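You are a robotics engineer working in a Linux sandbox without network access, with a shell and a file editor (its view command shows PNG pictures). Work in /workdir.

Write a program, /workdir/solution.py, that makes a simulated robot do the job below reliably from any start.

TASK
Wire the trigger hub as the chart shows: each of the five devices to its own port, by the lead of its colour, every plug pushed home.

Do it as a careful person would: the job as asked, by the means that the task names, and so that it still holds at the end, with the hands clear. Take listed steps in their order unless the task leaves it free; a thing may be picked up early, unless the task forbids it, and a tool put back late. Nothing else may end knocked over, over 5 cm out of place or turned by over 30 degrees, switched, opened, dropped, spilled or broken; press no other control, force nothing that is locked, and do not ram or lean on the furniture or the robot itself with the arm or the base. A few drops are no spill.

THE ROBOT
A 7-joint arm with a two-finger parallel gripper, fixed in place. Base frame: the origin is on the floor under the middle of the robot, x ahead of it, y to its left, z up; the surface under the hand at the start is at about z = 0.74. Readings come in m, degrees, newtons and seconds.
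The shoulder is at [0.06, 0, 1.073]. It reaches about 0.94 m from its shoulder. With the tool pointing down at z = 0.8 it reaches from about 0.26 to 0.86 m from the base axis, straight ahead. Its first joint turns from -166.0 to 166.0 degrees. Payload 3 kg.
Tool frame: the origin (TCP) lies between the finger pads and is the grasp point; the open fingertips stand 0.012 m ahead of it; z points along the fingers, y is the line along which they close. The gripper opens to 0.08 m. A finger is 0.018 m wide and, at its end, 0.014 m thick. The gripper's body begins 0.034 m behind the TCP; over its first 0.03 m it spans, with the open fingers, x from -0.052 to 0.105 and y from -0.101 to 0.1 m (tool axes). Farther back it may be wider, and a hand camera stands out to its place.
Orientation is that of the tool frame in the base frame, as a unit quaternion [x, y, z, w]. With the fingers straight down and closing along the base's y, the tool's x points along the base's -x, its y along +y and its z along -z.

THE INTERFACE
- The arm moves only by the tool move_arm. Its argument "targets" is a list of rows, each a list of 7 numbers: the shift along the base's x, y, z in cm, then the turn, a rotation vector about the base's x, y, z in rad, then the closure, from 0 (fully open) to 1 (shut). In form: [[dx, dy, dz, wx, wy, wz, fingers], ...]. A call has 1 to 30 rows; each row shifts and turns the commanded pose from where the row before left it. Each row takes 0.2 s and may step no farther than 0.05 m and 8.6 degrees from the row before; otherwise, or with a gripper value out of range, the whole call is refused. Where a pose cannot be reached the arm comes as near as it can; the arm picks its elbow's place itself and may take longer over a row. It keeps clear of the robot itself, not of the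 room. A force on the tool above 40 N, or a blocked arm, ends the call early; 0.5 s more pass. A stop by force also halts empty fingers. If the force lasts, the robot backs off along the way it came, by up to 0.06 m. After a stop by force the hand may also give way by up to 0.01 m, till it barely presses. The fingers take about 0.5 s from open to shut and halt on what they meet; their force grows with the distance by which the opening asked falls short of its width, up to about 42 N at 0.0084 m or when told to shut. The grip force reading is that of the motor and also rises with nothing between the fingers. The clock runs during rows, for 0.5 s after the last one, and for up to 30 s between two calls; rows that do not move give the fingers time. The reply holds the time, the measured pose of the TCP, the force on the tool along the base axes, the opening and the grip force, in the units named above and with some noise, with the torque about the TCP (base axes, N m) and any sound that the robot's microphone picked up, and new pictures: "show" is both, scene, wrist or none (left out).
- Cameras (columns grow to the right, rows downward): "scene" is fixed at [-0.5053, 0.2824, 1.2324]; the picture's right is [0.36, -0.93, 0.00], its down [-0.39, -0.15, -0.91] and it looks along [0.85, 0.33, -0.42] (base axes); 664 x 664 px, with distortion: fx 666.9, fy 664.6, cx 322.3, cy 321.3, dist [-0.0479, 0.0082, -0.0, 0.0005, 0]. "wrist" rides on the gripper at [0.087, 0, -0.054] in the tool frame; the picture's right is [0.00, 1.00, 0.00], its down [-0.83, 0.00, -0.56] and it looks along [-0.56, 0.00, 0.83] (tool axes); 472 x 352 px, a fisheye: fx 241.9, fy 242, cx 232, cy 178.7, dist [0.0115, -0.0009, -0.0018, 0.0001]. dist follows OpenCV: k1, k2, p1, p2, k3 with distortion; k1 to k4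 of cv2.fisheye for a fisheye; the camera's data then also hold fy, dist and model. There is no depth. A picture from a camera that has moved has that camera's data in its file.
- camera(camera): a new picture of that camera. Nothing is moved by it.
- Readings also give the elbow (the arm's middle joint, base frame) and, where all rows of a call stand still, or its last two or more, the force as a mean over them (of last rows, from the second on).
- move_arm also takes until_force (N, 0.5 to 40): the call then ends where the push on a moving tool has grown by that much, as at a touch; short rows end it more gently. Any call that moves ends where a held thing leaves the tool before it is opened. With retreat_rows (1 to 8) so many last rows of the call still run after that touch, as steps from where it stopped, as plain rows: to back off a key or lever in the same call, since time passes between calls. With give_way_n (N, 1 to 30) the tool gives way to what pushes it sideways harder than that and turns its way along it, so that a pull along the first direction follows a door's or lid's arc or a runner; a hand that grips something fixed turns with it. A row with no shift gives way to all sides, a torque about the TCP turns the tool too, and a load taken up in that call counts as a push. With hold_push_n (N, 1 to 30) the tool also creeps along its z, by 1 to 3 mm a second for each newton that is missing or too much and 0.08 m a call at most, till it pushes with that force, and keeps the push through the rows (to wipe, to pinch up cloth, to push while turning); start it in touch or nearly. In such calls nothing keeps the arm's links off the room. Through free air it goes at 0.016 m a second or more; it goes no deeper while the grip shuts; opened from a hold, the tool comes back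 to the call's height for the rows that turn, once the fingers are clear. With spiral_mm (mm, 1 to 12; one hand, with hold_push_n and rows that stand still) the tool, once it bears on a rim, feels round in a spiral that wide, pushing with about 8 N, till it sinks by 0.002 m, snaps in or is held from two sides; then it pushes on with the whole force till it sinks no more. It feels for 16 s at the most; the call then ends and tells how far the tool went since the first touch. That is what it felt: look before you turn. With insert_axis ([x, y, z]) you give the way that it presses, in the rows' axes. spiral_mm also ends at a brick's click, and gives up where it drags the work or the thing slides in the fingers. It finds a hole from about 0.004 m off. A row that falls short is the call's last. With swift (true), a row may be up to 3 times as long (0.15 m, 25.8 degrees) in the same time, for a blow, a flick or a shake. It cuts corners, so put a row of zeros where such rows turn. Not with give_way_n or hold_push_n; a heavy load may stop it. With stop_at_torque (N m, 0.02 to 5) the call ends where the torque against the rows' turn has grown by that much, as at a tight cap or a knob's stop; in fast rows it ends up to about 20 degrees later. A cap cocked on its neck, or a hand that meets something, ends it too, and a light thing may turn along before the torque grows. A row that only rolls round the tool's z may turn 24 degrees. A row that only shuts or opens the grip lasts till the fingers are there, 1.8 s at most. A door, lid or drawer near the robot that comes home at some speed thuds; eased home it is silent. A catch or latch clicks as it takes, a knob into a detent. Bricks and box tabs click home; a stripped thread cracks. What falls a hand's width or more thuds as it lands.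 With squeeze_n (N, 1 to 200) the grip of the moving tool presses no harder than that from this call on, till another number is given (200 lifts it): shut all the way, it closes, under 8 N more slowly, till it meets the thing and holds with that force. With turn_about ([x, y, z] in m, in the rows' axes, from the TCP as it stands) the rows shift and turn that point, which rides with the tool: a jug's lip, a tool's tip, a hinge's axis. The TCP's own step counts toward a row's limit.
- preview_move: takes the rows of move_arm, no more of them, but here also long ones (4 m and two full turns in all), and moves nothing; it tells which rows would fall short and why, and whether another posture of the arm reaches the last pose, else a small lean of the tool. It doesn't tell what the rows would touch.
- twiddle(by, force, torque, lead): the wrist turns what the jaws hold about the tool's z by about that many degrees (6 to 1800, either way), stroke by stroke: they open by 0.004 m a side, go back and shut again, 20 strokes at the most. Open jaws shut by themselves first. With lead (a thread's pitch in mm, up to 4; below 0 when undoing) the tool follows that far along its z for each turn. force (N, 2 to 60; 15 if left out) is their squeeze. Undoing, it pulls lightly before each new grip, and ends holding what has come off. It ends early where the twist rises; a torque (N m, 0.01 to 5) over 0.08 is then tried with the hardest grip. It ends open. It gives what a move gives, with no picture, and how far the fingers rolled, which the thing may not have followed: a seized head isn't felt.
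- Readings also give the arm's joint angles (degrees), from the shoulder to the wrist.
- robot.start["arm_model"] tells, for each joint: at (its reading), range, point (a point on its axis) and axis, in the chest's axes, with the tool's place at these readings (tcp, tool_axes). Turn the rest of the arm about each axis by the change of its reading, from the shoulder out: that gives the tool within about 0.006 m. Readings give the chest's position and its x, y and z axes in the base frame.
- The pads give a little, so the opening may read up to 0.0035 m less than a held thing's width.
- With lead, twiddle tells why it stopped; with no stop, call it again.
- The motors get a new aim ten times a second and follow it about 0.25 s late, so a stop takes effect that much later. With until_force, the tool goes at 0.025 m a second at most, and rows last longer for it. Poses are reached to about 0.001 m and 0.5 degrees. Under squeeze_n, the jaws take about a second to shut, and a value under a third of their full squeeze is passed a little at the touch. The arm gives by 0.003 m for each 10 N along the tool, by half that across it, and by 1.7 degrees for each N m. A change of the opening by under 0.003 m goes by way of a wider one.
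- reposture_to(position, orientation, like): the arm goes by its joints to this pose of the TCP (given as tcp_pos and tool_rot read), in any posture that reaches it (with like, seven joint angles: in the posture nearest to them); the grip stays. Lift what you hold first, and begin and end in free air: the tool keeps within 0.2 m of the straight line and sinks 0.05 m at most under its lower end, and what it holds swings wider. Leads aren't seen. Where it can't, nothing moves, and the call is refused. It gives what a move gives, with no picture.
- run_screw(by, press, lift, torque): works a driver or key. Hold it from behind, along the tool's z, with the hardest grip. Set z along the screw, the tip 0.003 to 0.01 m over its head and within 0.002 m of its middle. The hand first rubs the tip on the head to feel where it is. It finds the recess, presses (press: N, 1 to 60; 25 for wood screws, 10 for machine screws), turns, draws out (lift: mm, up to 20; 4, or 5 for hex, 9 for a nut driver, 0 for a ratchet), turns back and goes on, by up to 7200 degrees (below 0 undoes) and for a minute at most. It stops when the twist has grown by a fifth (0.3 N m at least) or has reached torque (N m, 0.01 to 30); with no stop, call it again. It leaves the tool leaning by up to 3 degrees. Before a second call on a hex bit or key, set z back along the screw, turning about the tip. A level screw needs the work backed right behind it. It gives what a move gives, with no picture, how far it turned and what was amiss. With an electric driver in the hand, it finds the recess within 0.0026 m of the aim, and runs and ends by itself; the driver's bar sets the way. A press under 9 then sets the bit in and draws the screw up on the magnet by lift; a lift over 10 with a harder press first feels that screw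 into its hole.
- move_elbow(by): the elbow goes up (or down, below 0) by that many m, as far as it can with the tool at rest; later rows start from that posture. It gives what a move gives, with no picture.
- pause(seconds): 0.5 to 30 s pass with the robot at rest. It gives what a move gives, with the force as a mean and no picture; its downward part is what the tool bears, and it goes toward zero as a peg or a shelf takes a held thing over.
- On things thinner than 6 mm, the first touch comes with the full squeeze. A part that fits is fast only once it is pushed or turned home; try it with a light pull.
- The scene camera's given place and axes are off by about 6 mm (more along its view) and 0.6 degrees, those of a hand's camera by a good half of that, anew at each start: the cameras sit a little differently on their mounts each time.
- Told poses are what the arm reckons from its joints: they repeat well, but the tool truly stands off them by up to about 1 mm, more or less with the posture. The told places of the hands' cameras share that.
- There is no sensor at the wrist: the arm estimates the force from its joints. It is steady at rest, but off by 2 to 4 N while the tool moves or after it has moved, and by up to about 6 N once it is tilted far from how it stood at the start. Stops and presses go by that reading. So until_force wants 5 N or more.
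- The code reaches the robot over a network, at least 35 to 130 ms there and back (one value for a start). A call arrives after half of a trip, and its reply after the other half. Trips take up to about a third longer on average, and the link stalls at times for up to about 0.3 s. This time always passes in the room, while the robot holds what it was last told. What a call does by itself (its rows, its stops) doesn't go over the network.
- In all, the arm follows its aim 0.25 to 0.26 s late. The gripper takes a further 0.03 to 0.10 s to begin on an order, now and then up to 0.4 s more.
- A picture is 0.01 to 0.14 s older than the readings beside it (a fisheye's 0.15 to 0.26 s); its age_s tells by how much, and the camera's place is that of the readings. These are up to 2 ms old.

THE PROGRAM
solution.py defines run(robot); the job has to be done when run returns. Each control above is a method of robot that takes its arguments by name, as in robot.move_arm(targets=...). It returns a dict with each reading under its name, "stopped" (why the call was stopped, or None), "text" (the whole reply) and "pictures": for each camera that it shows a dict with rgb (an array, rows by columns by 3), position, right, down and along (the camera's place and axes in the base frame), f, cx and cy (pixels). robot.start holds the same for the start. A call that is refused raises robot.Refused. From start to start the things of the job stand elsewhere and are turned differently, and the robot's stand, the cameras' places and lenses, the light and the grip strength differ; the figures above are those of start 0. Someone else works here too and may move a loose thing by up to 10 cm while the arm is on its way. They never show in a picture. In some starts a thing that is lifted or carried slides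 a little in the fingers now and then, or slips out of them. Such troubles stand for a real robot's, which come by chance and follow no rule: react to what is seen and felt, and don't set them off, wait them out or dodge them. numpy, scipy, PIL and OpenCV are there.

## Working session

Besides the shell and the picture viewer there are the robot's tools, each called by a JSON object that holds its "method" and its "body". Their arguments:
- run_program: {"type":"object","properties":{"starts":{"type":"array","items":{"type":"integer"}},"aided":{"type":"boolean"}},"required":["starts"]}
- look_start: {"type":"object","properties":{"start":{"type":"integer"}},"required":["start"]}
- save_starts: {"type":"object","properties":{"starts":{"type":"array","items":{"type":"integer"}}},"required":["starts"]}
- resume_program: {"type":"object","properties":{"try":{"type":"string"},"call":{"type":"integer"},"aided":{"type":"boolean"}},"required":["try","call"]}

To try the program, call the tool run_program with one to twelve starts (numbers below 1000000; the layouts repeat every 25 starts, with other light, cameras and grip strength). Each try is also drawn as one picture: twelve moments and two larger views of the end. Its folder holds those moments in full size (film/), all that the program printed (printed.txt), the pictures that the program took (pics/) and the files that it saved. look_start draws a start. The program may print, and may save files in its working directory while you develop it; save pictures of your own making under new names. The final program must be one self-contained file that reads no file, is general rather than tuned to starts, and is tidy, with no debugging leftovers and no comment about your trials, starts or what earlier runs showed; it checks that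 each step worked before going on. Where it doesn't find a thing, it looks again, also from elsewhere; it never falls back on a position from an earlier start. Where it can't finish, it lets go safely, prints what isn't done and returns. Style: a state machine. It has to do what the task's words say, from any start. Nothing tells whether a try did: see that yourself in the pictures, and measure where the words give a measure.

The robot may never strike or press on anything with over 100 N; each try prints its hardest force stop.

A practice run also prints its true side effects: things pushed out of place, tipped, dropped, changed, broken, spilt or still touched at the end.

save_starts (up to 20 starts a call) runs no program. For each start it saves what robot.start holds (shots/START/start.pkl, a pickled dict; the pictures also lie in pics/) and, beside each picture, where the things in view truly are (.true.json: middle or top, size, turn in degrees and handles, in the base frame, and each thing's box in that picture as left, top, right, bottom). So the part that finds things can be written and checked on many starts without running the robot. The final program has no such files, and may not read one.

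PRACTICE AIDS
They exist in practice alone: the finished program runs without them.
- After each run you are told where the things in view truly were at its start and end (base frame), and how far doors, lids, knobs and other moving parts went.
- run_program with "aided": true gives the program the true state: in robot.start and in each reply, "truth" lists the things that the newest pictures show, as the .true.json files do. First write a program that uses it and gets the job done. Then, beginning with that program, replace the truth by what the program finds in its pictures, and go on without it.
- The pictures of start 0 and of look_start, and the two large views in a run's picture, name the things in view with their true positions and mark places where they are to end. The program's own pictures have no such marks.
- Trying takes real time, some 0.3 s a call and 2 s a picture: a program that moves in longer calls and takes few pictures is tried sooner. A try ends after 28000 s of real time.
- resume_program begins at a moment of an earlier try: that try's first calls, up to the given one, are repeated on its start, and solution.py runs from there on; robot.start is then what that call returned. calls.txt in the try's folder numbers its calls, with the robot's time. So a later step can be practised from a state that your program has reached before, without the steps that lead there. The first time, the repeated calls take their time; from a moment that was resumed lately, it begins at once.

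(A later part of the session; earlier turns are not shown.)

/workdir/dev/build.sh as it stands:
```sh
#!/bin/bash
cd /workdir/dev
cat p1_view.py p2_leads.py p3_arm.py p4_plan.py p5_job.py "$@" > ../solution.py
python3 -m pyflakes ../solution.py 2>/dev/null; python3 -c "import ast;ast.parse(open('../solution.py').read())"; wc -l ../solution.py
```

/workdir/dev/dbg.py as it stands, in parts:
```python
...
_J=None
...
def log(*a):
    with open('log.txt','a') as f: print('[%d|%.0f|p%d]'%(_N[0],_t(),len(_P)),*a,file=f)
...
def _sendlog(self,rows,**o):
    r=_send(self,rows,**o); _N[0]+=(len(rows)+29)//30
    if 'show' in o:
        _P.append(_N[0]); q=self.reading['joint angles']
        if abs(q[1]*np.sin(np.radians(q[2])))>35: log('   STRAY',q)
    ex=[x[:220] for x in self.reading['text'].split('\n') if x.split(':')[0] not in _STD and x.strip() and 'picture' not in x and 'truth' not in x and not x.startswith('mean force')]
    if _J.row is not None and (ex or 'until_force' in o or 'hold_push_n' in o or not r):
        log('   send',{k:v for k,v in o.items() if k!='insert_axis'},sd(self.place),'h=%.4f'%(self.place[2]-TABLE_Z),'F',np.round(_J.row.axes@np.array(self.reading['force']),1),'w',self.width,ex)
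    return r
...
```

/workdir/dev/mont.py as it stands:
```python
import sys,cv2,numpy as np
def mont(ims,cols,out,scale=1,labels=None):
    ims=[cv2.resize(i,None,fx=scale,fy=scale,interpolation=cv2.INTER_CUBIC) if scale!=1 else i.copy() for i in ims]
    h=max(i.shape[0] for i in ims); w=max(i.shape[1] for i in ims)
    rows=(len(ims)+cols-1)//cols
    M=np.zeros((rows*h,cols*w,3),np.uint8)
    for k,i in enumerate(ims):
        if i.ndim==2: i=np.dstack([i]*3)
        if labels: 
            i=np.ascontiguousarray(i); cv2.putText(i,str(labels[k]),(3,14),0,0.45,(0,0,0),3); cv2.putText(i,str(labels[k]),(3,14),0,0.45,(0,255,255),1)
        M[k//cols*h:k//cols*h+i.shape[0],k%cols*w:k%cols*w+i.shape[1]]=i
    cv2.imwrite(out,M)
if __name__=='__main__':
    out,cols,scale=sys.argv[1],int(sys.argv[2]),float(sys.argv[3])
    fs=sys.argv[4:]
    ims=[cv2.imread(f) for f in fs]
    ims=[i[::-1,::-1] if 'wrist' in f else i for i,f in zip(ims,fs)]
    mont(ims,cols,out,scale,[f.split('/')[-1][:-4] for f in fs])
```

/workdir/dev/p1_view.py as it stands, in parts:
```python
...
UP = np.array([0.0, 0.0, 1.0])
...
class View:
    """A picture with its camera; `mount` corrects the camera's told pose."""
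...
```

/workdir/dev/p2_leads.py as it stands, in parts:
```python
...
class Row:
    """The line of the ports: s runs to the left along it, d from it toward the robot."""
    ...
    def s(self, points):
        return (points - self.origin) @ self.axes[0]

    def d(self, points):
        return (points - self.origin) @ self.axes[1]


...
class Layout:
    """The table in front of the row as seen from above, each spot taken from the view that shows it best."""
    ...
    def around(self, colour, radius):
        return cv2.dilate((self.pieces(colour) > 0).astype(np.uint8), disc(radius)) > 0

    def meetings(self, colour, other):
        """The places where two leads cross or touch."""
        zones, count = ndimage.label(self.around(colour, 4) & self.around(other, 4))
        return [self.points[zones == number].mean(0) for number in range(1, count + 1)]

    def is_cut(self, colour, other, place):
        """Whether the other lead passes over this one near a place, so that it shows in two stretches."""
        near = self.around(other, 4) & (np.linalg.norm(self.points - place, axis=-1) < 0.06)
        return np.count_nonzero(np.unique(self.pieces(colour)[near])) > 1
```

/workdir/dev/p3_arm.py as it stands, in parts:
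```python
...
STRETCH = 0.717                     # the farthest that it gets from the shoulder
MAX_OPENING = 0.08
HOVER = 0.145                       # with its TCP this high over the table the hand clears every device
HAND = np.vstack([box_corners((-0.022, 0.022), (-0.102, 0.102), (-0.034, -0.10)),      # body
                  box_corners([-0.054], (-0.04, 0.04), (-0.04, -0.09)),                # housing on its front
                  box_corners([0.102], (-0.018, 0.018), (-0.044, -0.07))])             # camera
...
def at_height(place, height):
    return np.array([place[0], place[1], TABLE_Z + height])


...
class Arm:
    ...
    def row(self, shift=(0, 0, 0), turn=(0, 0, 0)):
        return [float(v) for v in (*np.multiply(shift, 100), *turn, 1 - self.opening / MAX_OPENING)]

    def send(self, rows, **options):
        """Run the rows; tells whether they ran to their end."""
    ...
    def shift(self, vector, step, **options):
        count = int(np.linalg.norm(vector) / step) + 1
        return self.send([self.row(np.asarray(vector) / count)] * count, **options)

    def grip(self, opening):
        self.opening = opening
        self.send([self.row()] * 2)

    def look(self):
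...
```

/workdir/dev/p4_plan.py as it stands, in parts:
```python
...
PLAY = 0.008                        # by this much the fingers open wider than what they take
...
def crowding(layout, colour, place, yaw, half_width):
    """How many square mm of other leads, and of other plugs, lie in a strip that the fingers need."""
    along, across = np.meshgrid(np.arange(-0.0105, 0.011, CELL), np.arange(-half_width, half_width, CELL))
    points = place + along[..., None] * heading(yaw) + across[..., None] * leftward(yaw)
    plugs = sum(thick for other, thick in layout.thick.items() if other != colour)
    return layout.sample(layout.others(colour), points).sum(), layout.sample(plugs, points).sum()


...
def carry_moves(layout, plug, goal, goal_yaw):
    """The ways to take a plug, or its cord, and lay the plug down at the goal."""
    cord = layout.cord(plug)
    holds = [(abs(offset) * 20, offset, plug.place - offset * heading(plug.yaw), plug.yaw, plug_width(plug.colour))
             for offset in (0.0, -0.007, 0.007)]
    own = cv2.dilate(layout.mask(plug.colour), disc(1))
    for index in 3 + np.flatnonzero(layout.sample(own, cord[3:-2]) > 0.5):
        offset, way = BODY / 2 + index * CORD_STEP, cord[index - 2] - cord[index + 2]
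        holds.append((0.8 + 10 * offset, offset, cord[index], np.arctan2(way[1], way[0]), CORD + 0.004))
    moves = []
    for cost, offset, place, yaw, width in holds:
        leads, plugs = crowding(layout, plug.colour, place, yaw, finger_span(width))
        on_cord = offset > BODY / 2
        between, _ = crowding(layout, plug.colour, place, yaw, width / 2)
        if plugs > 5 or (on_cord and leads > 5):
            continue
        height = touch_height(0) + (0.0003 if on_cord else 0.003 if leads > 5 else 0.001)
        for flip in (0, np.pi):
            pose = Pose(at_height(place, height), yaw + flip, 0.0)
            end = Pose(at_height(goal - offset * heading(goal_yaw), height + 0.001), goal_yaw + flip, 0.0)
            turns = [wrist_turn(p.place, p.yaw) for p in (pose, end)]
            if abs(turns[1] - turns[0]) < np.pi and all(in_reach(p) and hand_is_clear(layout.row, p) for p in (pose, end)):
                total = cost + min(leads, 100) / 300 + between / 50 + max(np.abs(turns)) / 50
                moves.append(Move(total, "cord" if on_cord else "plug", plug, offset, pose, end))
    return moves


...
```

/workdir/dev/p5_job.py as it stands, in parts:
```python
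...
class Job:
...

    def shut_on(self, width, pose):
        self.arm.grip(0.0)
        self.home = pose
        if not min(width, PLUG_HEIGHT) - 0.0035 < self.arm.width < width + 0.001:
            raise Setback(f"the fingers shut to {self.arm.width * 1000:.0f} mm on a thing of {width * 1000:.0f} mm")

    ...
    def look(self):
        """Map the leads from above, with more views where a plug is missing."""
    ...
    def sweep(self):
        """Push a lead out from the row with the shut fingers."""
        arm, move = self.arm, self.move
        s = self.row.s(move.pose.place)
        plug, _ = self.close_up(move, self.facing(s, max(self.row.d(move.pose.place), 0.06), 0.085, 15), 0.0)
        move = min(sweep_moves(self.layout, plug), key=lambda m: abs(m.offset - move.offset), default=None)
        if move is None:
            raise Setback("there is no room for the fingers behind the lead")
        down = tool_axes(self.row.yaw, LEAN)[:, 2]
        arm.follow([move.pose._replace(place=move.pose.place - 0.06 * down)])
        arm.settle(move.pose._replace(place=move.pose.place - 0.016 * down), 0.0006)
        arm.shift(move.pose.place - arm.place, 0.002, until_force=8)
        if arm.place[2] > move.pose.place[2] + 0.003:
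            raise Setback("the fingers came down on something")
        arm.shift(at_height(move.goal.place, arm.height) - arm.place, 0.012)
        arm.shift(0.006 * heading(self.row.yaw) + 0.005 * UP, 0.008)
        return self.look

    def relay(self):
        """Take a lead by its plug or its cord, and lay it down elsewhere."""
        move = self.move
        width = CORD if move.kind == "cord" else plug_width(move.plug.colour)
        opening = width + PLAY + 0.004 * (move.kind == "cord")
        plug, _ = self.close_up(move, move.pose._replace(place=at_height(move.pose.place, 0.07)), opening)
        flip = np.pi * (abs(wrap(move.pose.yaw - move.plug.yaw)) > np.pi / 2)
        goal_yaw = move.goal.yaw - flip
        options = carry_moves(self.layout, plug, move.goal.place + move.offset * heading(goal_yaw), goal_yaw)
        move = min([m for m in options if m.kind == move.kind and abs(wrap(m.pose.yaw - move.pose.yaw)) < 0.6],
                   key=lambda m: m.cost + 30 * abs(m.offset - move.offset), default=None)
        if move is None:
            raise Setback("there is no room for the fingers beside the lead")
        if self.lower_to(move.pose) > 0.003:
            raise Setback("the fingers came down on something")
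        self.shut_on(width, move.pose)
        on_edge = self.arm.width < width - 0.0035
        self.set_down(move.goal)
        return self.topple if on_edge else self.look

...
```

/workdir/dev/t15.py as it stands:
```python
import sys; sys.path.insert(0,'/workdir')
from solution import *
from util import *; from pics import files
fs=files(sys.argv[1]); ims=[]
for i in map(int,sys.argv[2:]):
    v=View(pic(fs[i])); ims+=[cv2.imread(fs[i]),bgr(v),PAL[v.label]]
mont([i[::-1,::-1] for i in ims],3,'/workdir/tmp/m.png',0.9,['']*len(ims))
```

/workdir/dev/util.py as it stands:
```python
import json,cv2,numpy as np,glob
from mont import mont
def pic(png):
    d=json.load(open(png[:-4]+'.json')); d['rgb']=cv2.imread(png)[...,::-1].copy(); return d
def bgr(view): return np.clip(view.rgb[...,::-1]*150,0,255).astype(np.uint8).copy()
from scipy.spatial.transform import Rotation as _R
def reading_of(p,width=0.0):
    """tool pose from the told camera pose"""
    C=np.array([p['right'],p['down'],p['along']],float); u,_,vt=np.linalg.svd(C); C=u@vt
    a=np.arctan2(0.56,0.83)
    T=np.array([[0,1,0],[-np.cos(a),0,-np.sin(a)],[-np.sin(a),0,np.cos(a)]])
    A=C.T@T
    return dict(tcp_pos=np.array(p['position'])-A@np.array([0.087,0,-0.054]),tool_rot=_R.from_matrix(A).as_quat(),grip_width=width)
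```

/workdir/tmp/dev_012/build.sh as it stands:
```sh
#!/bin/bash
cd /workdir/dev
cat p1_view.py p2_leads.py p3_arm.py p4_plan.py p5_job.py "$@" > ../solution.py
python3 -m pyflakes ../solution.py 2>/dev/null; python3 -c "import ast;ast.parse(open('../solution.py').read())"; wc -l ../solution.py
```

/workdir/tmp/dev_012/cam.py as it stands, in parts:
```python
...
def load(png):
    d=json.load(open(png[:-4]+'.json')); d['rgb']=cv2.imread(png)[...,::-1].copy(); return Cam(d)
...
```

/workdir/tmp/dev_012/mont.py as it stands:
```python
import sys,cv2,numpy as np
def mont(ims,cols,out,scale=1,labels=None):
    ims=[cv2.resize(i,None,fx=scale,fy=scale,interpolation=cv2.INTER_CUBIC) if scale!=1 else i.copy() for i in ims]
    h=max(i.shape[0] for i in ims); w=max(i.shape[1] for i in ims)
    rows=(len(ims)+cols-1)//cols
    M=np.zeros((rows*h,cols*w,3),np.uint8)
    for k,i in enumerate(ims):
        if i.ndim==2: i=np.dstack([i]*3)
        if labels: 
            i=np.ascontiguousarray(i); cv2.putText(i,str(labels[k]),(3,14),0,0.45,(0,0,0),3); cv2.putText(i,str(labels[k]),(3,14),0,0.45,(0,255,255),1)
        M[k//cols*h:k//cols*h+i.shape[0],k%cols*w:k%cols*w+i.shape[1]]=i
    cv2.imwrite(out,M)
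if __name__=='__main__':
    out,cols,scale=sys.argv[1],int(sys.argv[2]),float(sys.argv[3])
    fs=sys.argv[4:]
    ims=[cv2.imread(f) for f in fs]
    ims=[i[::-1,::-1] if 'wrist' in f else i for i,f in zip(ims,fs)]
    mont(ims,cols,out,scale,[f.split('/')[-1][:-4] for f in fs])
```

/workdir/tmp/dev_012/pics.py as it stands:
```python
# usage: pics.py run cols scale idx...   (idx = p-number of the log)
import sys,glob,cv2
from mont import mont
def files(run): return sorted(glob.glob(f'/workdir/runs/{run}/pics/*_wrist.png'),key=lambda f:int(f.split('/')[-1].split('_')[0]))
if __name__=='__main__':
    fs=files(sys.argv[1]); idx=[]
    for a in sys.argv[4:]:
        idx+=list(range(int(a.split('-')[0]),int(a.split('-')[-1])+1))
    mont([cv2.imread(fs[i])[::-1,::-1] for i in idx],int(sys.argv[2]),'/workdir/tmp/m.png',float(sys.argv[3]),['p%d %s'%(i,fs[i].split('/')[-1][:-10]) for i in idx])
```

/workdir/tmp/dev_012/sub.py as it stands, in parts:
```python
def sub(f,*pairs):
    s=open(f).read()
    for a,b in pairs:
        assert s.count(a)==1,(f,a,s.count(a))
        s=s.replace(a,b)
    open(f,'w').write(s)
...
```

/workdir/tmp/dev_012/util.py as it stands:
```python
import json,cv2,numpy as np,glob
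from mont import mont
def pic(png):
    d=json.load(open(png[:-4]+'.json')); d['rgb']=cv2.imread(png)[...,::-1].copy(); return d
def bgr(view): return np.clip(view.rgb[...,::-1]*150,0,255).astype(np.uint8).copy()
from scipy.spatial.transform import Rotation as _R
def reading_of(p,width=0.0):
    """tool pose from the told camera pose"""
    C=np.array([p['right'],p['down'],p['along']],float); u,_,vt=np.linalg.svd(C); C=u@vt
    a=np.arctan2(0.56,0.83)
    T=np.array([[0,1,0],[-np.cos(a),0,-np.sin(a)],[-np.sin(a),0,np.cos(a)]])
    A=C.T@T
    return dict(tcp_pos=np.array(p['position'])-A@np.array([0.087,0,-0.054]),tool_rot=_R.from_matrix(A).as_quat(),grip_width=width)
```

View /workdir/tmp/m.png

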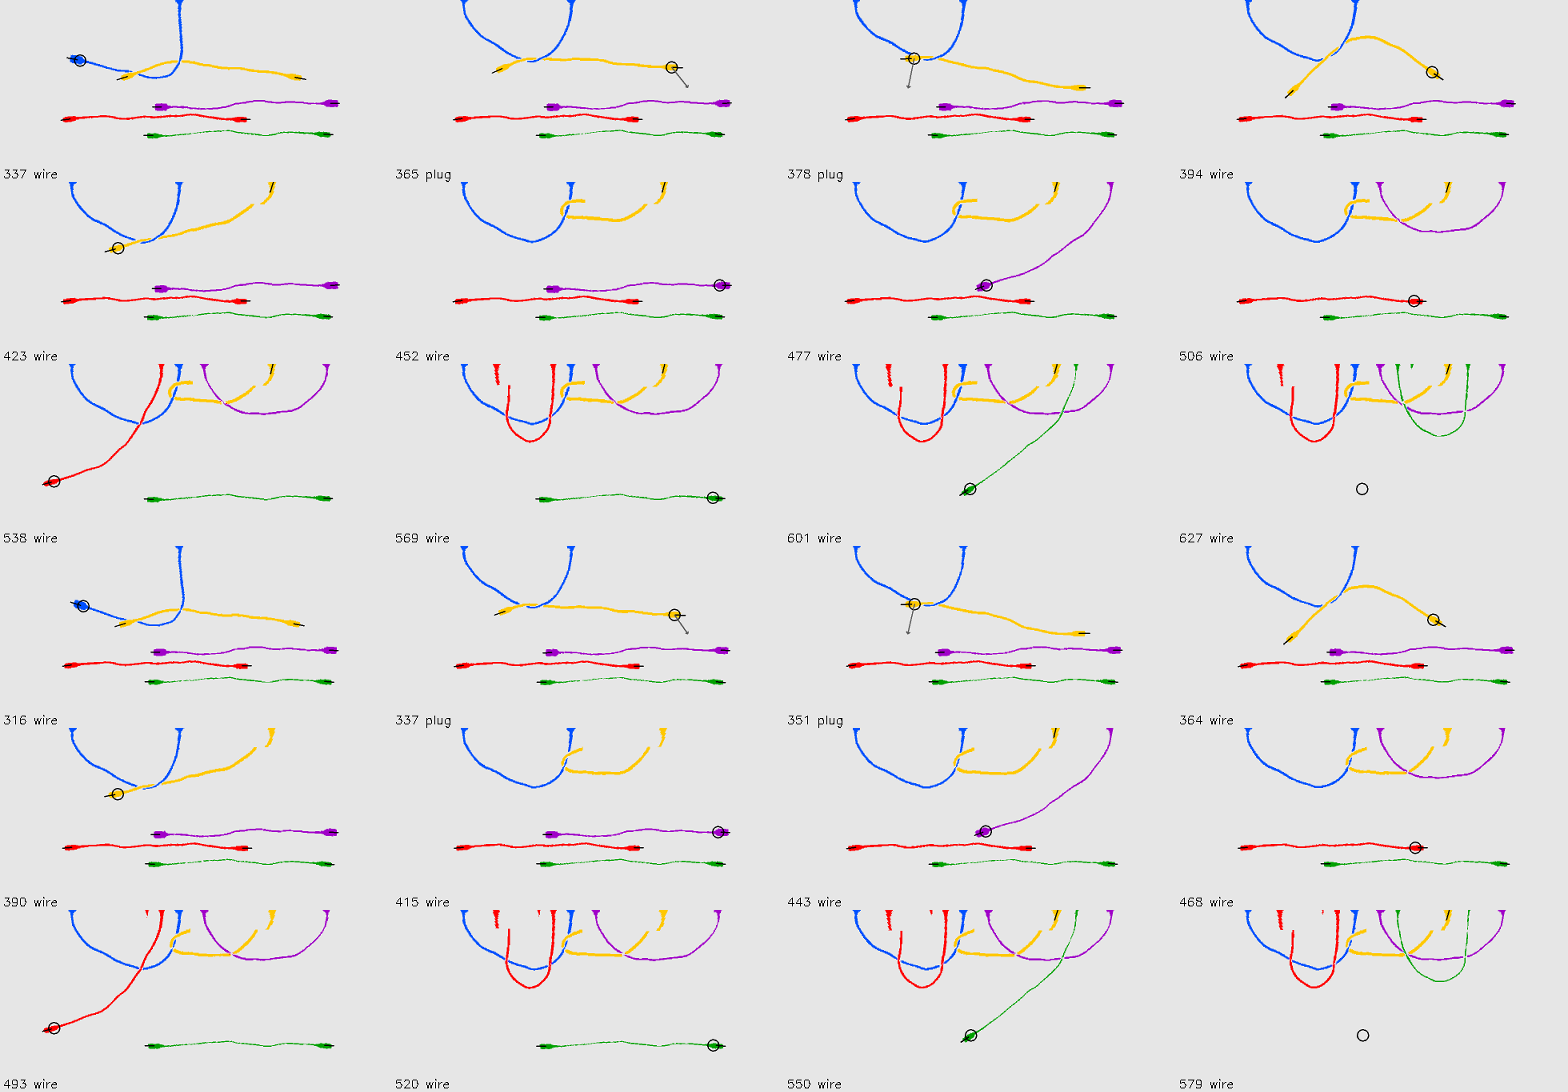

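```bash
cd /workdir/dev; python3 - <<'E'
import cv2,sys,glob
from mont import mont
ms=sorted(glob.glob(f'/workdir/runs/022_start58/map_*.png')); ims=[cv2.imread(m) for m in ms[:-11]]
ms=sorted(glob.glob(f'/workdir/runs/022_start51/map_*.png')); ims+=[cv2.imread(m) for m in ms[11:21]]
mont(ims,4,'/workdir/tmp/m.png',0.8,['']*len(ims))
E
grep -B4 -A1 RAISED ../runs/022_start51/log.txt | cut -c1-170; grep 'lanes\|under' ../runs/022_start58/log.txt | tail -5
```

```text
[300|533|p75]    seat m=1.00 [ 0.2 -1.3 -0. ]
[300|533|p75] inspect [('the yellow port of the hub', True, 0.0)]
[300|533|p75] choose -> pick ('wire', 'blue', '0.000', '(-0.116,0.226)', '-90', None, '-2.00') q [-10.2, 28.7, -12.6, 107.2, 34.7, 59.9, -133.6]
[302|541|p76]    fit ['LYING'] blue m=0.80 d [-1.4  0.6 -0. ] 0.2 -0.0 err [-3.5  0.5 -0. ] yaw -0 pitch -0.0 tilt 90 ft [0.74, 0.753] | prior 
[302|541|p76] pick RAISED Setback('there is no room for the fingers beside the plug')
[309|556|p78] choose -> pick ('wire', 'blue', '0.000', '(-0.115,0.226)', '-89', None, '-2.00') q [-22.0, 8.3, -12.4, 118.7, -8.3, 67.4, -30.5]
[311|561|p79]    fit ['LYING'] blue m=0.76 d [-1.2  0.3 -0. ] -1.2 -0.0 err [-3.6  0.3 -0. ] yaw -0 pitch -0.0 tilt 90 ft [0.74, 0.753] | prior 
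[311|561|p79] pick RAISED Setback('there is no room for the fingers beside the plug')
[318|575|p81] choose -> relay ('plug', 'blue', '0.000', '(-0.123,0.227)', '91', '(-0.140,0.210)', '0.05') q [-21.1, 8.6, -13.4, 118.4, -8.0, 67.5, -31.0]
[98|177|p33] lanes {'green': 0.345, 'red': 0.305, 'purple': 0.265}
[163|289|p50] under yellow False
[163|289|p50] lanes {'green': 0.345, 'red': 0.305, 'purple': 0.265, 'yellow': 0.225}
[206|364|p59] under blue False
[206|364|p59] lanes {'green': 0.345, 'red': 0.305, 'purple': 0.265, 'yellow': 0.225, 'blue': 0.155}
```

View /workdir/tmp/m.png

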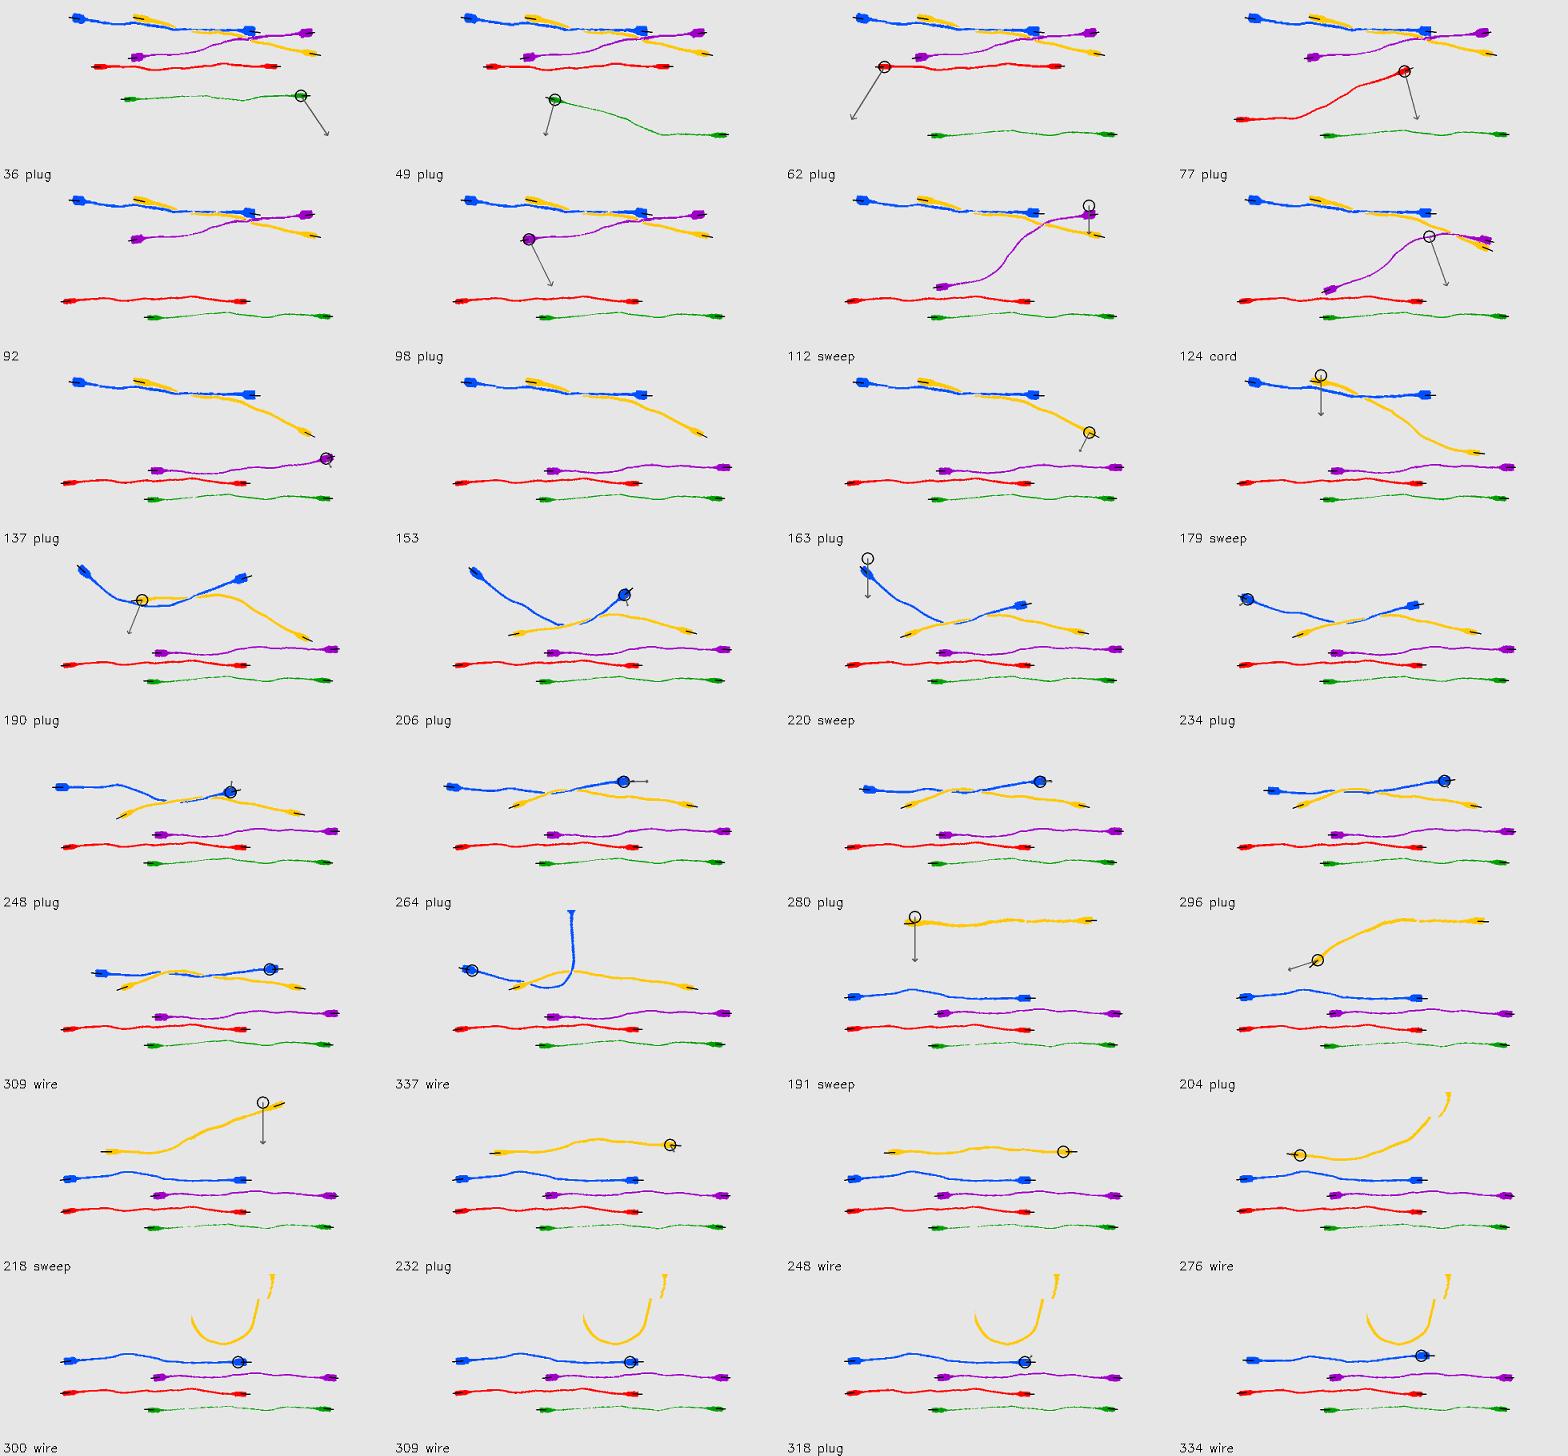

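```bash
cd /workdir/dev; cat t9.py | head -30; grep -n -B2 -A1 'under yellow' ../runs/022_start58/log.txt | cut -c1-150; python3 t15.py 022_start58 49 50
```

```text
# crossings in the close-ups of earlier runs
import sys,re
exec(open('p1_view.py').read()+open('p2_leads.py').read())
from util import *
from pics import files
ims=[];labs=[]
for run in sys.argv[1:]:
    l=[x for x in open(f'../runs/{run}/log.txt') if '] mount' in x][0]
    g=re.findall(r'\[([-\d. e]+)\]',l); mt=[np.array(x.split(),float) for x in g[:3]]
    yaw=float(re.search(r'\] (-?[\d.e-]+) \[\(',l)[1])
    mount=np.r_[mt[0]/1000,np.radians(mt[1])]; row=Row(mt[2],np.radians(yaw))
    for i,f in enumerate(files(run)[:60]):
        p=pic(f)
        if i<18 or not 0.85<p['position'][2]<0.89: continue
        v=View(p,mount,reading_of(p,0.02)); L=Layout(row,[v]); under=reading_of(p)['tcp_pos']
        for a,b in itertools.combinations(COLOURS,2):
            for m in L.meetings(a,b):
                if np.linalg.norm((m-under)[:2])<0.11 and row.d(m)>0.02:
                    c=v.project(m); im=cv2.getRectSubPix(bgr(v),(110,80),(float(c[0]),float(c[1])))
                    ims.append(cv2.resize(im,None,fx=2,fy=2)); labs.append('%s p%d %s:%d %s:%d'%(run[-1],i,a[0],L.is_cut(a,b,m),b[0],L.is_cut(b,a,m)))
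print(len(ims)); mont(ims[:56],8,'/workdir/tmp/m.png',1.0,labs)
46-[148|265|p43]    send {'until_force': 8} (-0.348,0.265) h=0.0149 F [-0.5  0.5  1.9] w 0.0164 []
47-[153|275|p45] choose -> assign_lane False q [10.6, -3.2, 6.6, 132.6, 5.7, 67.3, 13.8]
48:[163|289|p50] under yellow False
49-[163|289|p50] lanes {'green': 0.345, 'red': 0.305, 'purple': 0.265, 'yellow': 0.225}
```

View /workdir/tmp/m.png

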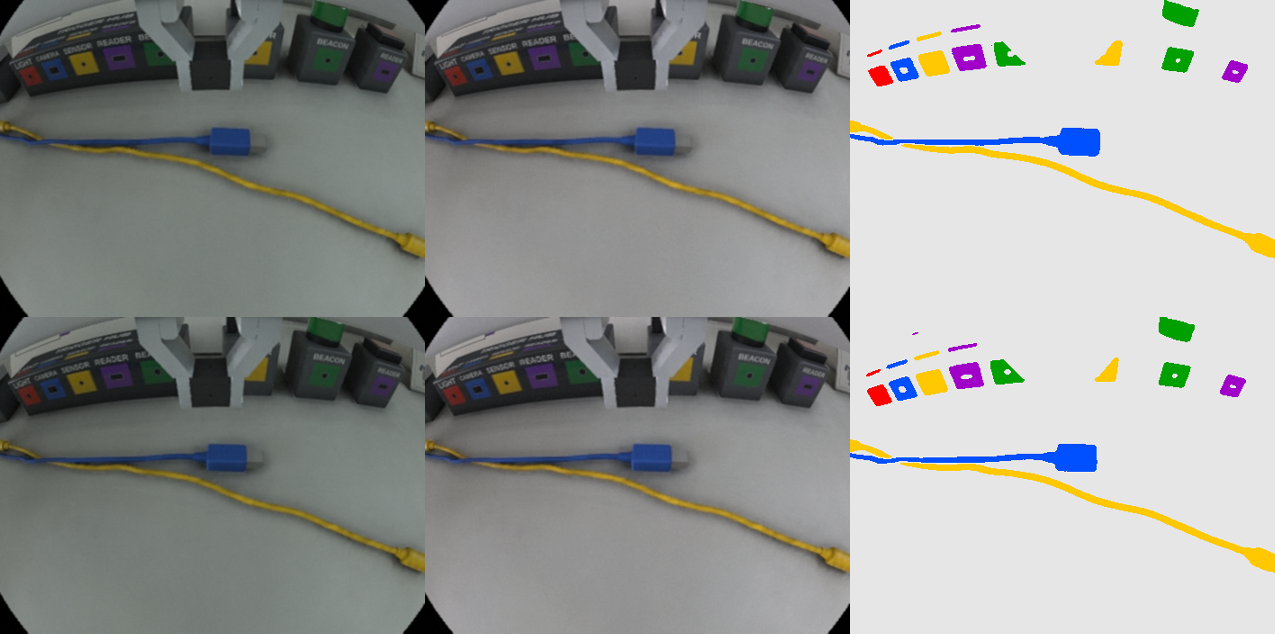

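```bash
cd /workdir/dev; cat > t17.py <<'E'
import sys,re
exec(open('p1_view.py').read()+open('p2_leads.py').read())
from util import *
from pics import files
run=sys.argv[1]
l=[x for x in open(f'../runs/{run}/log.txt') if '] mount' in x][0]
g=re.findall(r'\[([-\d. e]+)\]',l); mt=[np.array(x.split(),float) for x in g[:3]]
yaw=float(re.search(r'\] (-?[\d.e-]+) \[\(',l)[1])
mount=np.r_[mt[0]/1000,np.radians(mt[1])]; row=Row(mt[2],np.radians(yaw))
fs=files(run); V=lambda i:View(pic(fs[i]),mount,reading_of(pic(fs[i]),0.0))
L=Layout(row,[V(44),V(45)])
M=L.meetings('yellow','blue'); print([(round(row.s(m),3),round(row.d(m),3)) for m in M])
ims=[]
PAL=np.array([[0,0,255],[0,200,255],[0,160,0],[255,80,0],[200,0,160],[230,230,230]],np.uint8)
ims.append(PAL[L.label][:200,::-1][:,200:650])
for i in range(46,51):
    v=V(i); K=Layout(row,[v]); t=reading_of(pic(fs[i]))['tcp_pos']
    print(i,round(row.s(t),3),[(K.is_cut('yellow','blue',m),K.is_cut('blue','yellow',m)) for m in M])
    ims.append(PAL[K.label][:200,::-1][:,200:650])
    if i<48: ims.append(cv2.resize(bgr(v)[::-1,::-1][80:230,60:400],(450,200)))
mont([np.ascontiguousarray(i) for i in ims],3,'/workdir/tmp/m.png',1.1,['']*len(ims))
E
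python3 t17.py 022_start58
```

```text
[(np.float64(0.086), np.float64(0.067)), (np.float64(-0.044), np.float64(0.085)), (np.float64(-0.129), np.float64(0.095)), (np.float64(-0.132), np.float64(0.096)), (np.float64(-0.134), np.float64(0.097))]
46 0.085 [(np.False_, np.False_), (np.False_, np.False_), (np.False_, np.False_), (np.False_, np.False_), (np.False_, np.False_)]
47 -0.045 [(np.False_, np.False_), (np.False_, np.False_), (np.False_, np.False_), (np.False_, np.False_), (np.False_, np.False_)]
48 -0.131 [(np.False_, np.False_), (np.False_, np.False_), (np.False_, np.False_), (np.False_, np.False_), (np.False_, np.False_)]
49 -0.133 [(np.False_, np.False_), (np.False_, np.False_), (np.False_, np.False_), (np.False_, np.False_), (np.False_, np.False_)]
50 -0.136 [(np.False_, np.False_), (np.False_, np.False_), (np.False_, np.False_), (np.False_, np.False_), (np.False_, np.False_)]
```

View /workdir/tmp/m.png

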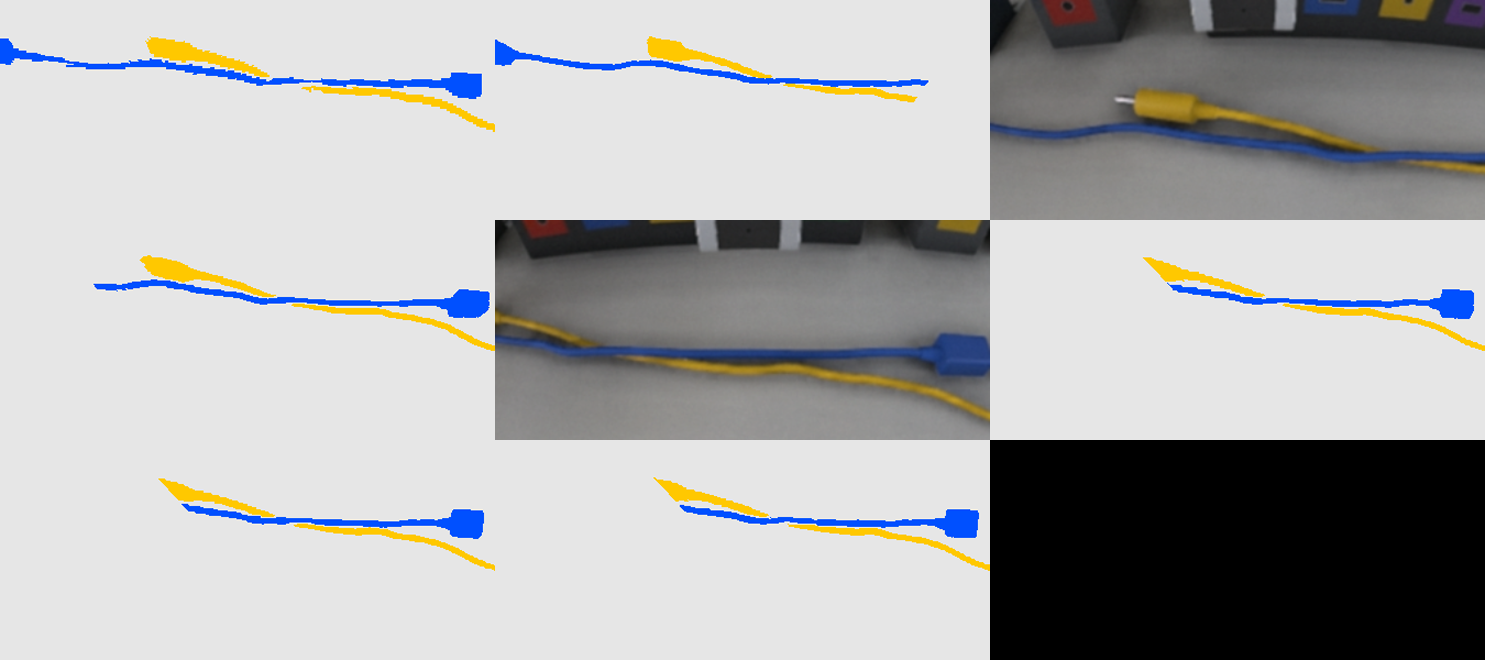

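```bash
cd /workdir/dev; python3 - <<'E'
from sub import *
sub('p2_leads.py',('''        """The places where two leads cross or touch."""
        zones, count = ndimage.label(self.around(colour, 4) & self.around(other, 4))
        return [self.points[zones == number].mean(0) for number in range(1, count + 1)]
''','''        """The places where two leads cross or touch, one for each 0.1 m along the row."""
        points = self.points[self.around(colour, 4) & self.around(other, 4)]
        stretch = self.row.s(points) // 0.1
        return [points[stretch == number].mean(0) for number in np.unique(stretch)]
'''),('axis=-1) < 0.06)','axis=-1) < 0.1)'))
sub('p4_plan.py',('between, _ = crowding(layout, plug.colour, place, yaw, width / 2)','between, _ = crowding(layout, plug.colour, place, yaw, (width + PLAY) / 2)'),
('between / 50','between / 25'))
sub('p3_arm.py',('''    def grip(self, opening):
        self.opening = opening
        self.send([self.row()] * 2)
''','''    def grip(self, opening, squeeze=FULL_SQUEEZE):
        self.opening = opening
        self.send([self.row()] * 2, squeeze_n=squeeze)
'''),('''MAX_OPENING = 0.08
''','''MAX_OPENING = 0.08
FULL_SQUEEZE = 200                  # lifts the limit on the grip's force
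LIGHT_SQUEEZE = 12                  # enough to carry a lead, too little to jam one that gets under a finger
'''))
sub('p5_job.py',('''    def shut_on(self, width, pose):
        self.arm.grip(0.0)
''','''    def shut_on(self, width, pose, squeeze=FULL_SQUEEZE):
        self.arm.grip(0.0, squeeze)
'''),('''        self.shut_on(width, move.pose)
''','''        self.shut_on(width, move.pose, LIGHT_SQUEEZE)
'''),('arm.shift(at_height(move.goal.place, arm.height) - arm.place, 0.012)','arm.shift(at_height(move.goal.place, arm.height) - arm.place, 0.005, until_force=15)'))
sub('dbg.py',("if _J.row is not None and (ex or 'until_force' in o","if _J.row is not None and (ex or o.get('squeeze_n',200)<200 or 'until_force' in o"))
E
./build.sh dbg.py; python3 t17.py 022_start58; grep -n "width" p5_job.py
```

```text
1397 ../solution.py
[(np.float64(-0.117), np.float64(0.092)), (np.float64(-0.046), np.float64(0.085)), (np.float64(0.058), np.float64(0.072)), (np.float64(0.123), np.float64(0.061))]
46 0.085 [(np.False_, np.False_), (np.True_, np.False_), (np.True_, np.False_), (np.False_, np.False_)]
47 -0.045 [(np.False_, np.False_), (np.True_, np.False_), (np.True_, np.False_), (np.False_, np.False_)]
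48 -0.131 [(np.False_, np.False_), (np.True_, np.False_), (np.True_, np.False_), (np.False_, np.False_)]
49 -0.133 [(np.False_, np.False_), (np.True_, np.False_), (np.True_, np.False_), (np.False_, np.False_)]
50 -0.136 [(np.False_, np.False_), (np.True_, np.False_), (np.True_, np.False_), (np.False_, np.False_)]
103:    def shut_on(self, width, pose, squeeze=FULL_SQUEEZE):
106:        if not min(width, PLUG_HEIGHT) - 0.0035 < self.arm.width < width + 0.001:
107:            raise Setback(f"the fingers shut to {self.arm.width * 1000:.0f} mm on a thing of {width * 1000:.0f} mm")
124:        self.arm.grip(min(self.arm.width + PLAY, MAX_OPENING))
185:            if self.arm.width > 0.0015:
319:        width = CORD if move.kind == "cord" else plug_width(move.plug.colour)
320:        opening = width + PLAY + 0.004 * (move.kind == "cord")
331:        self.shut_on(width, move.pose, LIGHT_SQUEEZE)
332:        on_edge = self.arm.width < width - 0.0035
348:        width = plug_width(plug.colour)
349:        plug, above = self.close_up(self.move, Pose(at_height(plug.place, 0.07), plug.yaw, 0.0), width + PLAY)
360:        self.shut_on(width, pose)
361:        if arm.width < width - 0.0035:
436:                   plug_width(port.colour) + PLAY)
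439:        self.shut_on(plug_width(port.colour), None)
467:        if home is not None and arm.width > 0.001 and arm.place[2] > home.place[2] + 0.005:
```

```bash
cd /workdir/dev; awk '$2>238 && $2<247' ../runs/022_start207/calls.txt; cat > e8.py <<'E'

def run(robot):
    arm=Arm(robot); arm.opening=0.025
    print(arm.reading['time_s'],arm.place,arm.width)
    arm.grip(0.0,LIGHT_SQUEEZE)
    print(arm.reading['text'][:420]); print(arm.reading['stopped'])
    arm.shift(0.04*UP,0.02); arm.look(); print(arm.width)
E
./build.sh e8.py
```

```text
140 238.9 s move_arm
141 239.7 s move_arm
142 240.5 s move_arm
143 241.3 s move_arm
144 243.3 s move_arm
145 244.5 s move_arm
146 246.1 s move_arm
1313 ../solution.py
```

{"method": "resume_program", "body": {"try": "022_start207", "call": 144, "aided": true}}

```text
start 207: the program ran to its end; ended at 251 s after 3 calls; force stops 0; side effects: lead reader a is still touched; lead sensor is still touched; picture: runs/023_start207/film.png
truly, at the start (base frame, m): blue lead middle [-0.057, 0.663, 0.743]; blue plug middle [-0.27, 0.626, 0.746], turned 100.0 degrees; blue plug middle [0.155, 0.698, 0.746], turned -80.0 degrees; red lead middle [-0.003, 0.556, 0.743]; red plug middle [-0.217, 0.55, 0.746], turned 91.0 degrees; red plug middle [0.211, 0.561, 0.746], turned -89.0 degrees; yellow lead middle [0.131, 0.638, 0.744]; yellow plug middle [0.341, 0.588, 0.746], turned -103.0 degrees; yellow plug middle [-0.079, 0.689, 0.747], turned 77.0 degrees; green lead middle [0.066, 0.478, 0.743]; green plug middle [0.275, 0.524, 0.746], turned -78.0 degrees; green plug middle [-0.143, 0.433, 0.746], turned 102.0 degrees; purple lead middle [0.051, 0.615, 0.744]; purple plug middle [0.265, 0.628, 0.747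], turned -90.0 degrees; purple plug middle [-0.161, 0.599, 0.746], turned 92.0 degrees
truly, at the end (base frame, m): blue lead middle [-0.057, 0.663, 0.743]; blue plug middle [-0.27, 0.626, 0.746], turned 100.0 degrees; blue plug middle [0.155, 0.698, 0.746], turned -80.0 degrees; red lead middle [-0.054, 0.43, 0.743]; red plug middle [-0.268, 0.425, 0.747], turned 95.0 degrees; red plug middle [0.16, 0.425, 0.746], turned -91.0 degrees; yellow lead middle [0.132, 0.622, 0.758]; yellow plug middle [0.332, 0.548, 0.785], turned -132.0 degrees; green lead middle [0.153, 0.388, 0.743]; green plug middle [0.366, 0.385, 0.747], turned -94.0 degrees; green plug middle [-0.061, 0.385, 0.747], turned 91.0 degrees; purple lead middle [0.107, 0.558, 0.754]; purple plug middle [0.3, 0.576, 0.787], turned -110.0 degrees; purple plug middle [-0.07, 0.453, 0.746], turned 124.0 degrees; new element middle [0.565, 0.605, 0.765], turned 0.0 degrees; wiring chart middle [0.06, 0.924, 0.873], turned -1.0 degrees
243.3 [0.2992 0.5746 0.7555] 0.0252
time_s: 249.1
tcp_pos: [0.2991, 0.5746, 0.7554]
tool_rot: [0.985, -0.175, -0.001, -0.002]
force: [1.5, -0.7, 0.0]
mean force: [1.21, -0.76, -0.13]
wrist_torque: [-0.06, 0.08, -0.01]
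grip_width: 0.0197
gripper_force: 9.2
joint angles: [69.2, 41.6, -1.8, 108.7, 2.6, 29.6, -94.2]
elbow: [0.1591, 0.2531, 1.2548]
joints allow a turn about the tool's z of: [250.0, -150.0]
chest position: [-0.0, 0.0002, 1.0729]
chest axes: 
None
0.0194
```

```bash
cd /workdir/dev; sed -i 's/LIGHT_SQUEEZE/FULL_SQUEEZE/; s/\[:420\]/[:200]/' e8.py; ./build.sh e8.py; python3 - <<'E'
import pickle,glob,collections,numpy as np
for r in sorted(glob.glob('../runs/01[234]_*')+glob.glob('../runs/022_*')):
    D=collections.defaultdict(list)
    for f in sorted(glob.glob(r+'/fit_*.pkl')):
        for t in pickle.load(open(f,'rb'))['reading'].get('truth',[]):
            if 'plug' not in t['name'] and 'lead' not in t['name']: D[t['name']].append(t.get('centre',t.get('top')))
    print(r[8:],{k:(len(v),float(np.ptp(np.array(v),axis=0).max().round(3))) for k,v in D.items()})
E
```

```text
1313 ../solution.py
012_start0 {'wiring chart': (55, 0.0), 'new element': (4, 0.0)}
012_start1 {'wiring chart': (46, 0.0), 'new element': (6, 0.0)}
012_start2 {'wiring chart': (65, 0.0), 'new element': (7, 0.0)}
012_start4 {'wiring chart': (83, 0.0), 'new element': (4, 0.0)}
012_start5 {'wiring chart': (51, 0.0), 'new element': (7, 0.0)}
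012_start6 {'new element': (5, 0.0), 'wiring chart': (55, 0.0)}
012_start7 {'wiring chart': (50, 0.0), 'new element': (7, 0.0)}
012_start9 {'new element': (1, 0.0), 'wiring chart': (28, 0.0)}
013_start25 {'new element': (5, 0.0), 'wiring chart': (28, 0.0)}
013_start35 {'wiring chart': (37, 0.0), 'new element': (6, 0.0)}
013_start36 {}
013_start4 {'wiring chart': (26, 0.0), 'new element': (4, 0.0)}
013_start5 {'wiring chart': (37, 0.0), 'new element': (6, 0.0)}
013_start9 {'new element': (7, 0.0), 'wiring chart': (41, 0.0)}
014_start26 {'wiring chart': (29, 0.0), 'new element': (6, 0.0)}
014_start27 {'wiring chart': (34, 0.0), 'new element': (5, 0.0)}
014_start28 {'wiring chart': (187, 0.0), 'new element': (48, 0.0)}
014_start31 {'new element': (5, 0.0), 'wiring chart': (40, 0.0)}
014_start32 {'wiring chart': (27, 0.0), 'new element': (6, 0.0)}
014_start33 {'wiring chart': (29, 0.0), 'new element': (7, 0.0)}
014_start36 {}
014_start54 {'wiring chart': (47, 0.0), 'new element': (4, 0.0)}
022_start186 {'wiring chart': (36, 0.0), 'new element': (6, 0.0)}
022_start207 {'wiring chart': (29, 0.0), 'new element': (6, 0.0)}
022_start253 {'new element': (5, 0.0), 'wiring chart': (25, 0.0)}
022_start257 {'wiring chart': (37, 0.0), 'new element': (6, 0.0)}
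022_start28 {'new element': (5, 0.0), 'wiring chart': (25, 0.0)}
022_start51 {'wiring chart': (28, 0.0), 'new element': (6, 0.0)}
022_start52 {'wiring chart': (30, 0.0), 'new element': (5, 0.0)}
022_start56 {'new element': (5, 0.0), 'wiring chart': (43, 0.0)}
022_start58 {'wiring chart': (40, 0.0), 'new element': (2, 0.0), 'leaflet': (2, 0.0)}
022_start59 {'wiring chart': (31, 0.0), 'new element': (4, 0.0)}
022_start60 {'wiring chart': (35, 0.0), 'new element': (6, 0.0)}
022_start79 {'wiring chart': (35, 0.0), 'new element': (4, 0.0)}
```

{"method": "resume_program", "body": {"try": "022_start207", "call": 144, "aided": true}}

```text
start 207: the program ran to its end; ended at 247 s after 3 calls; force stops 1, the hardest at 164 N; side effects: lead sensor a is still touched; lead reader a is still touched; lead sensor is still touched; lead reader is still touched; lead sensor a does not stay where it was left; picture: runs/024_start207/film.png
truly, at the start (base frame, m): blue lead middle [-0.057, 0.663, 0.743]; blue plug middle [-0.27, 0.626, 0.746], turned 100.0 degrees; blue plug middle [0.155, 0.698, 0.746], turned -80.0 degrees; red lead middle [-0.003, 0.556, 0.743]; red plug middle [-0.217, 0.55, 0.746], turned 91.0 degrees; red plug middle [0.211, 0.561, 0.746], turned -89.0 degrees; yellow lead middle [0.131, 0.638, 0.744]; yellow plug middle [0.341, 0.588, 0.746], turned -103.0 degrees; yellow plug middle [-0.079, 0.689, 0.747], turned 77.0 degrees; green lead middle [0.066, 0.478, 0.743]; green plug middle [0.275, 0.524, 0.746], turned -78.0 degrees; green plug middle [-0.143, 0.433, 0.746], turned 102.0 degrees; purple lead middle [0.051, 0.615, 0.744]; purple plug middle [0.265, 0.628, 0.747], turned -90.0 degrees; purple plug middle [-0.161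, 0.599, 0.746], turned 92.0 degrees
truly, at the end (base frame, m): blue lead middle [-0.057, 0.663, 0.743]; blue plug middle [-0.27, 0.626, 0.746], turned 100.0 degrees; blue plug middle [0.155, 0.698, 0.746], turned -80.0 degrees; red lead middle [-0.054, 0.43, 0.743]; red plug middle [-0.268, 0.425, 0.747], turned 95.0 degrees; red plug middle [0.16, 0.425, 0.746], turned -91.0 degrees; yellow lead middle [0.172, 0.637, 0.765]; yellow plug middle [0.352, 0.587, 0.853], turned -72.0 degrees; yellow plug middle [-0.036, 0.681, 0.747], turned 76.0 degrees; green lead middle [0.153, 0.388, 0.743]; green plug middle [0.366, 0.385, 0.747], turned -94.0 degrees; green plug middle [-0.061, 0.385, 0.747], turned 91.0 degrees; purple lead middle [0.156, 0.57, 0.773]; purple plug middle [0.358, 0.595, 0.824], turned -93.0 degrees; purple plug middle [-0.021, 0.475, 0.746], turned 136.0 degrees; new element middle [0.565, 0.605, 0.765], turned 0.0 degrees
243.3 [0.2992 0.5746 0.7555] 0.0252
time_s: 244.5
tcp_pos: [0.3247, 0.5973, 0.7973]
tool_rot: [0.982, -0.182, 0.007, -0.045]
force: [-0.5, 0.1, -2.8]
mean force: [2.34, -1.79, 1.74]
wrist_torque: [-0.14, -0.01, -0.02]
grip_width: 0.002

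stopped in row 2: the force on the tool passed its limit at 164 N (the readings are from after the stop); the commanded pose is now the measured one
0.002
```

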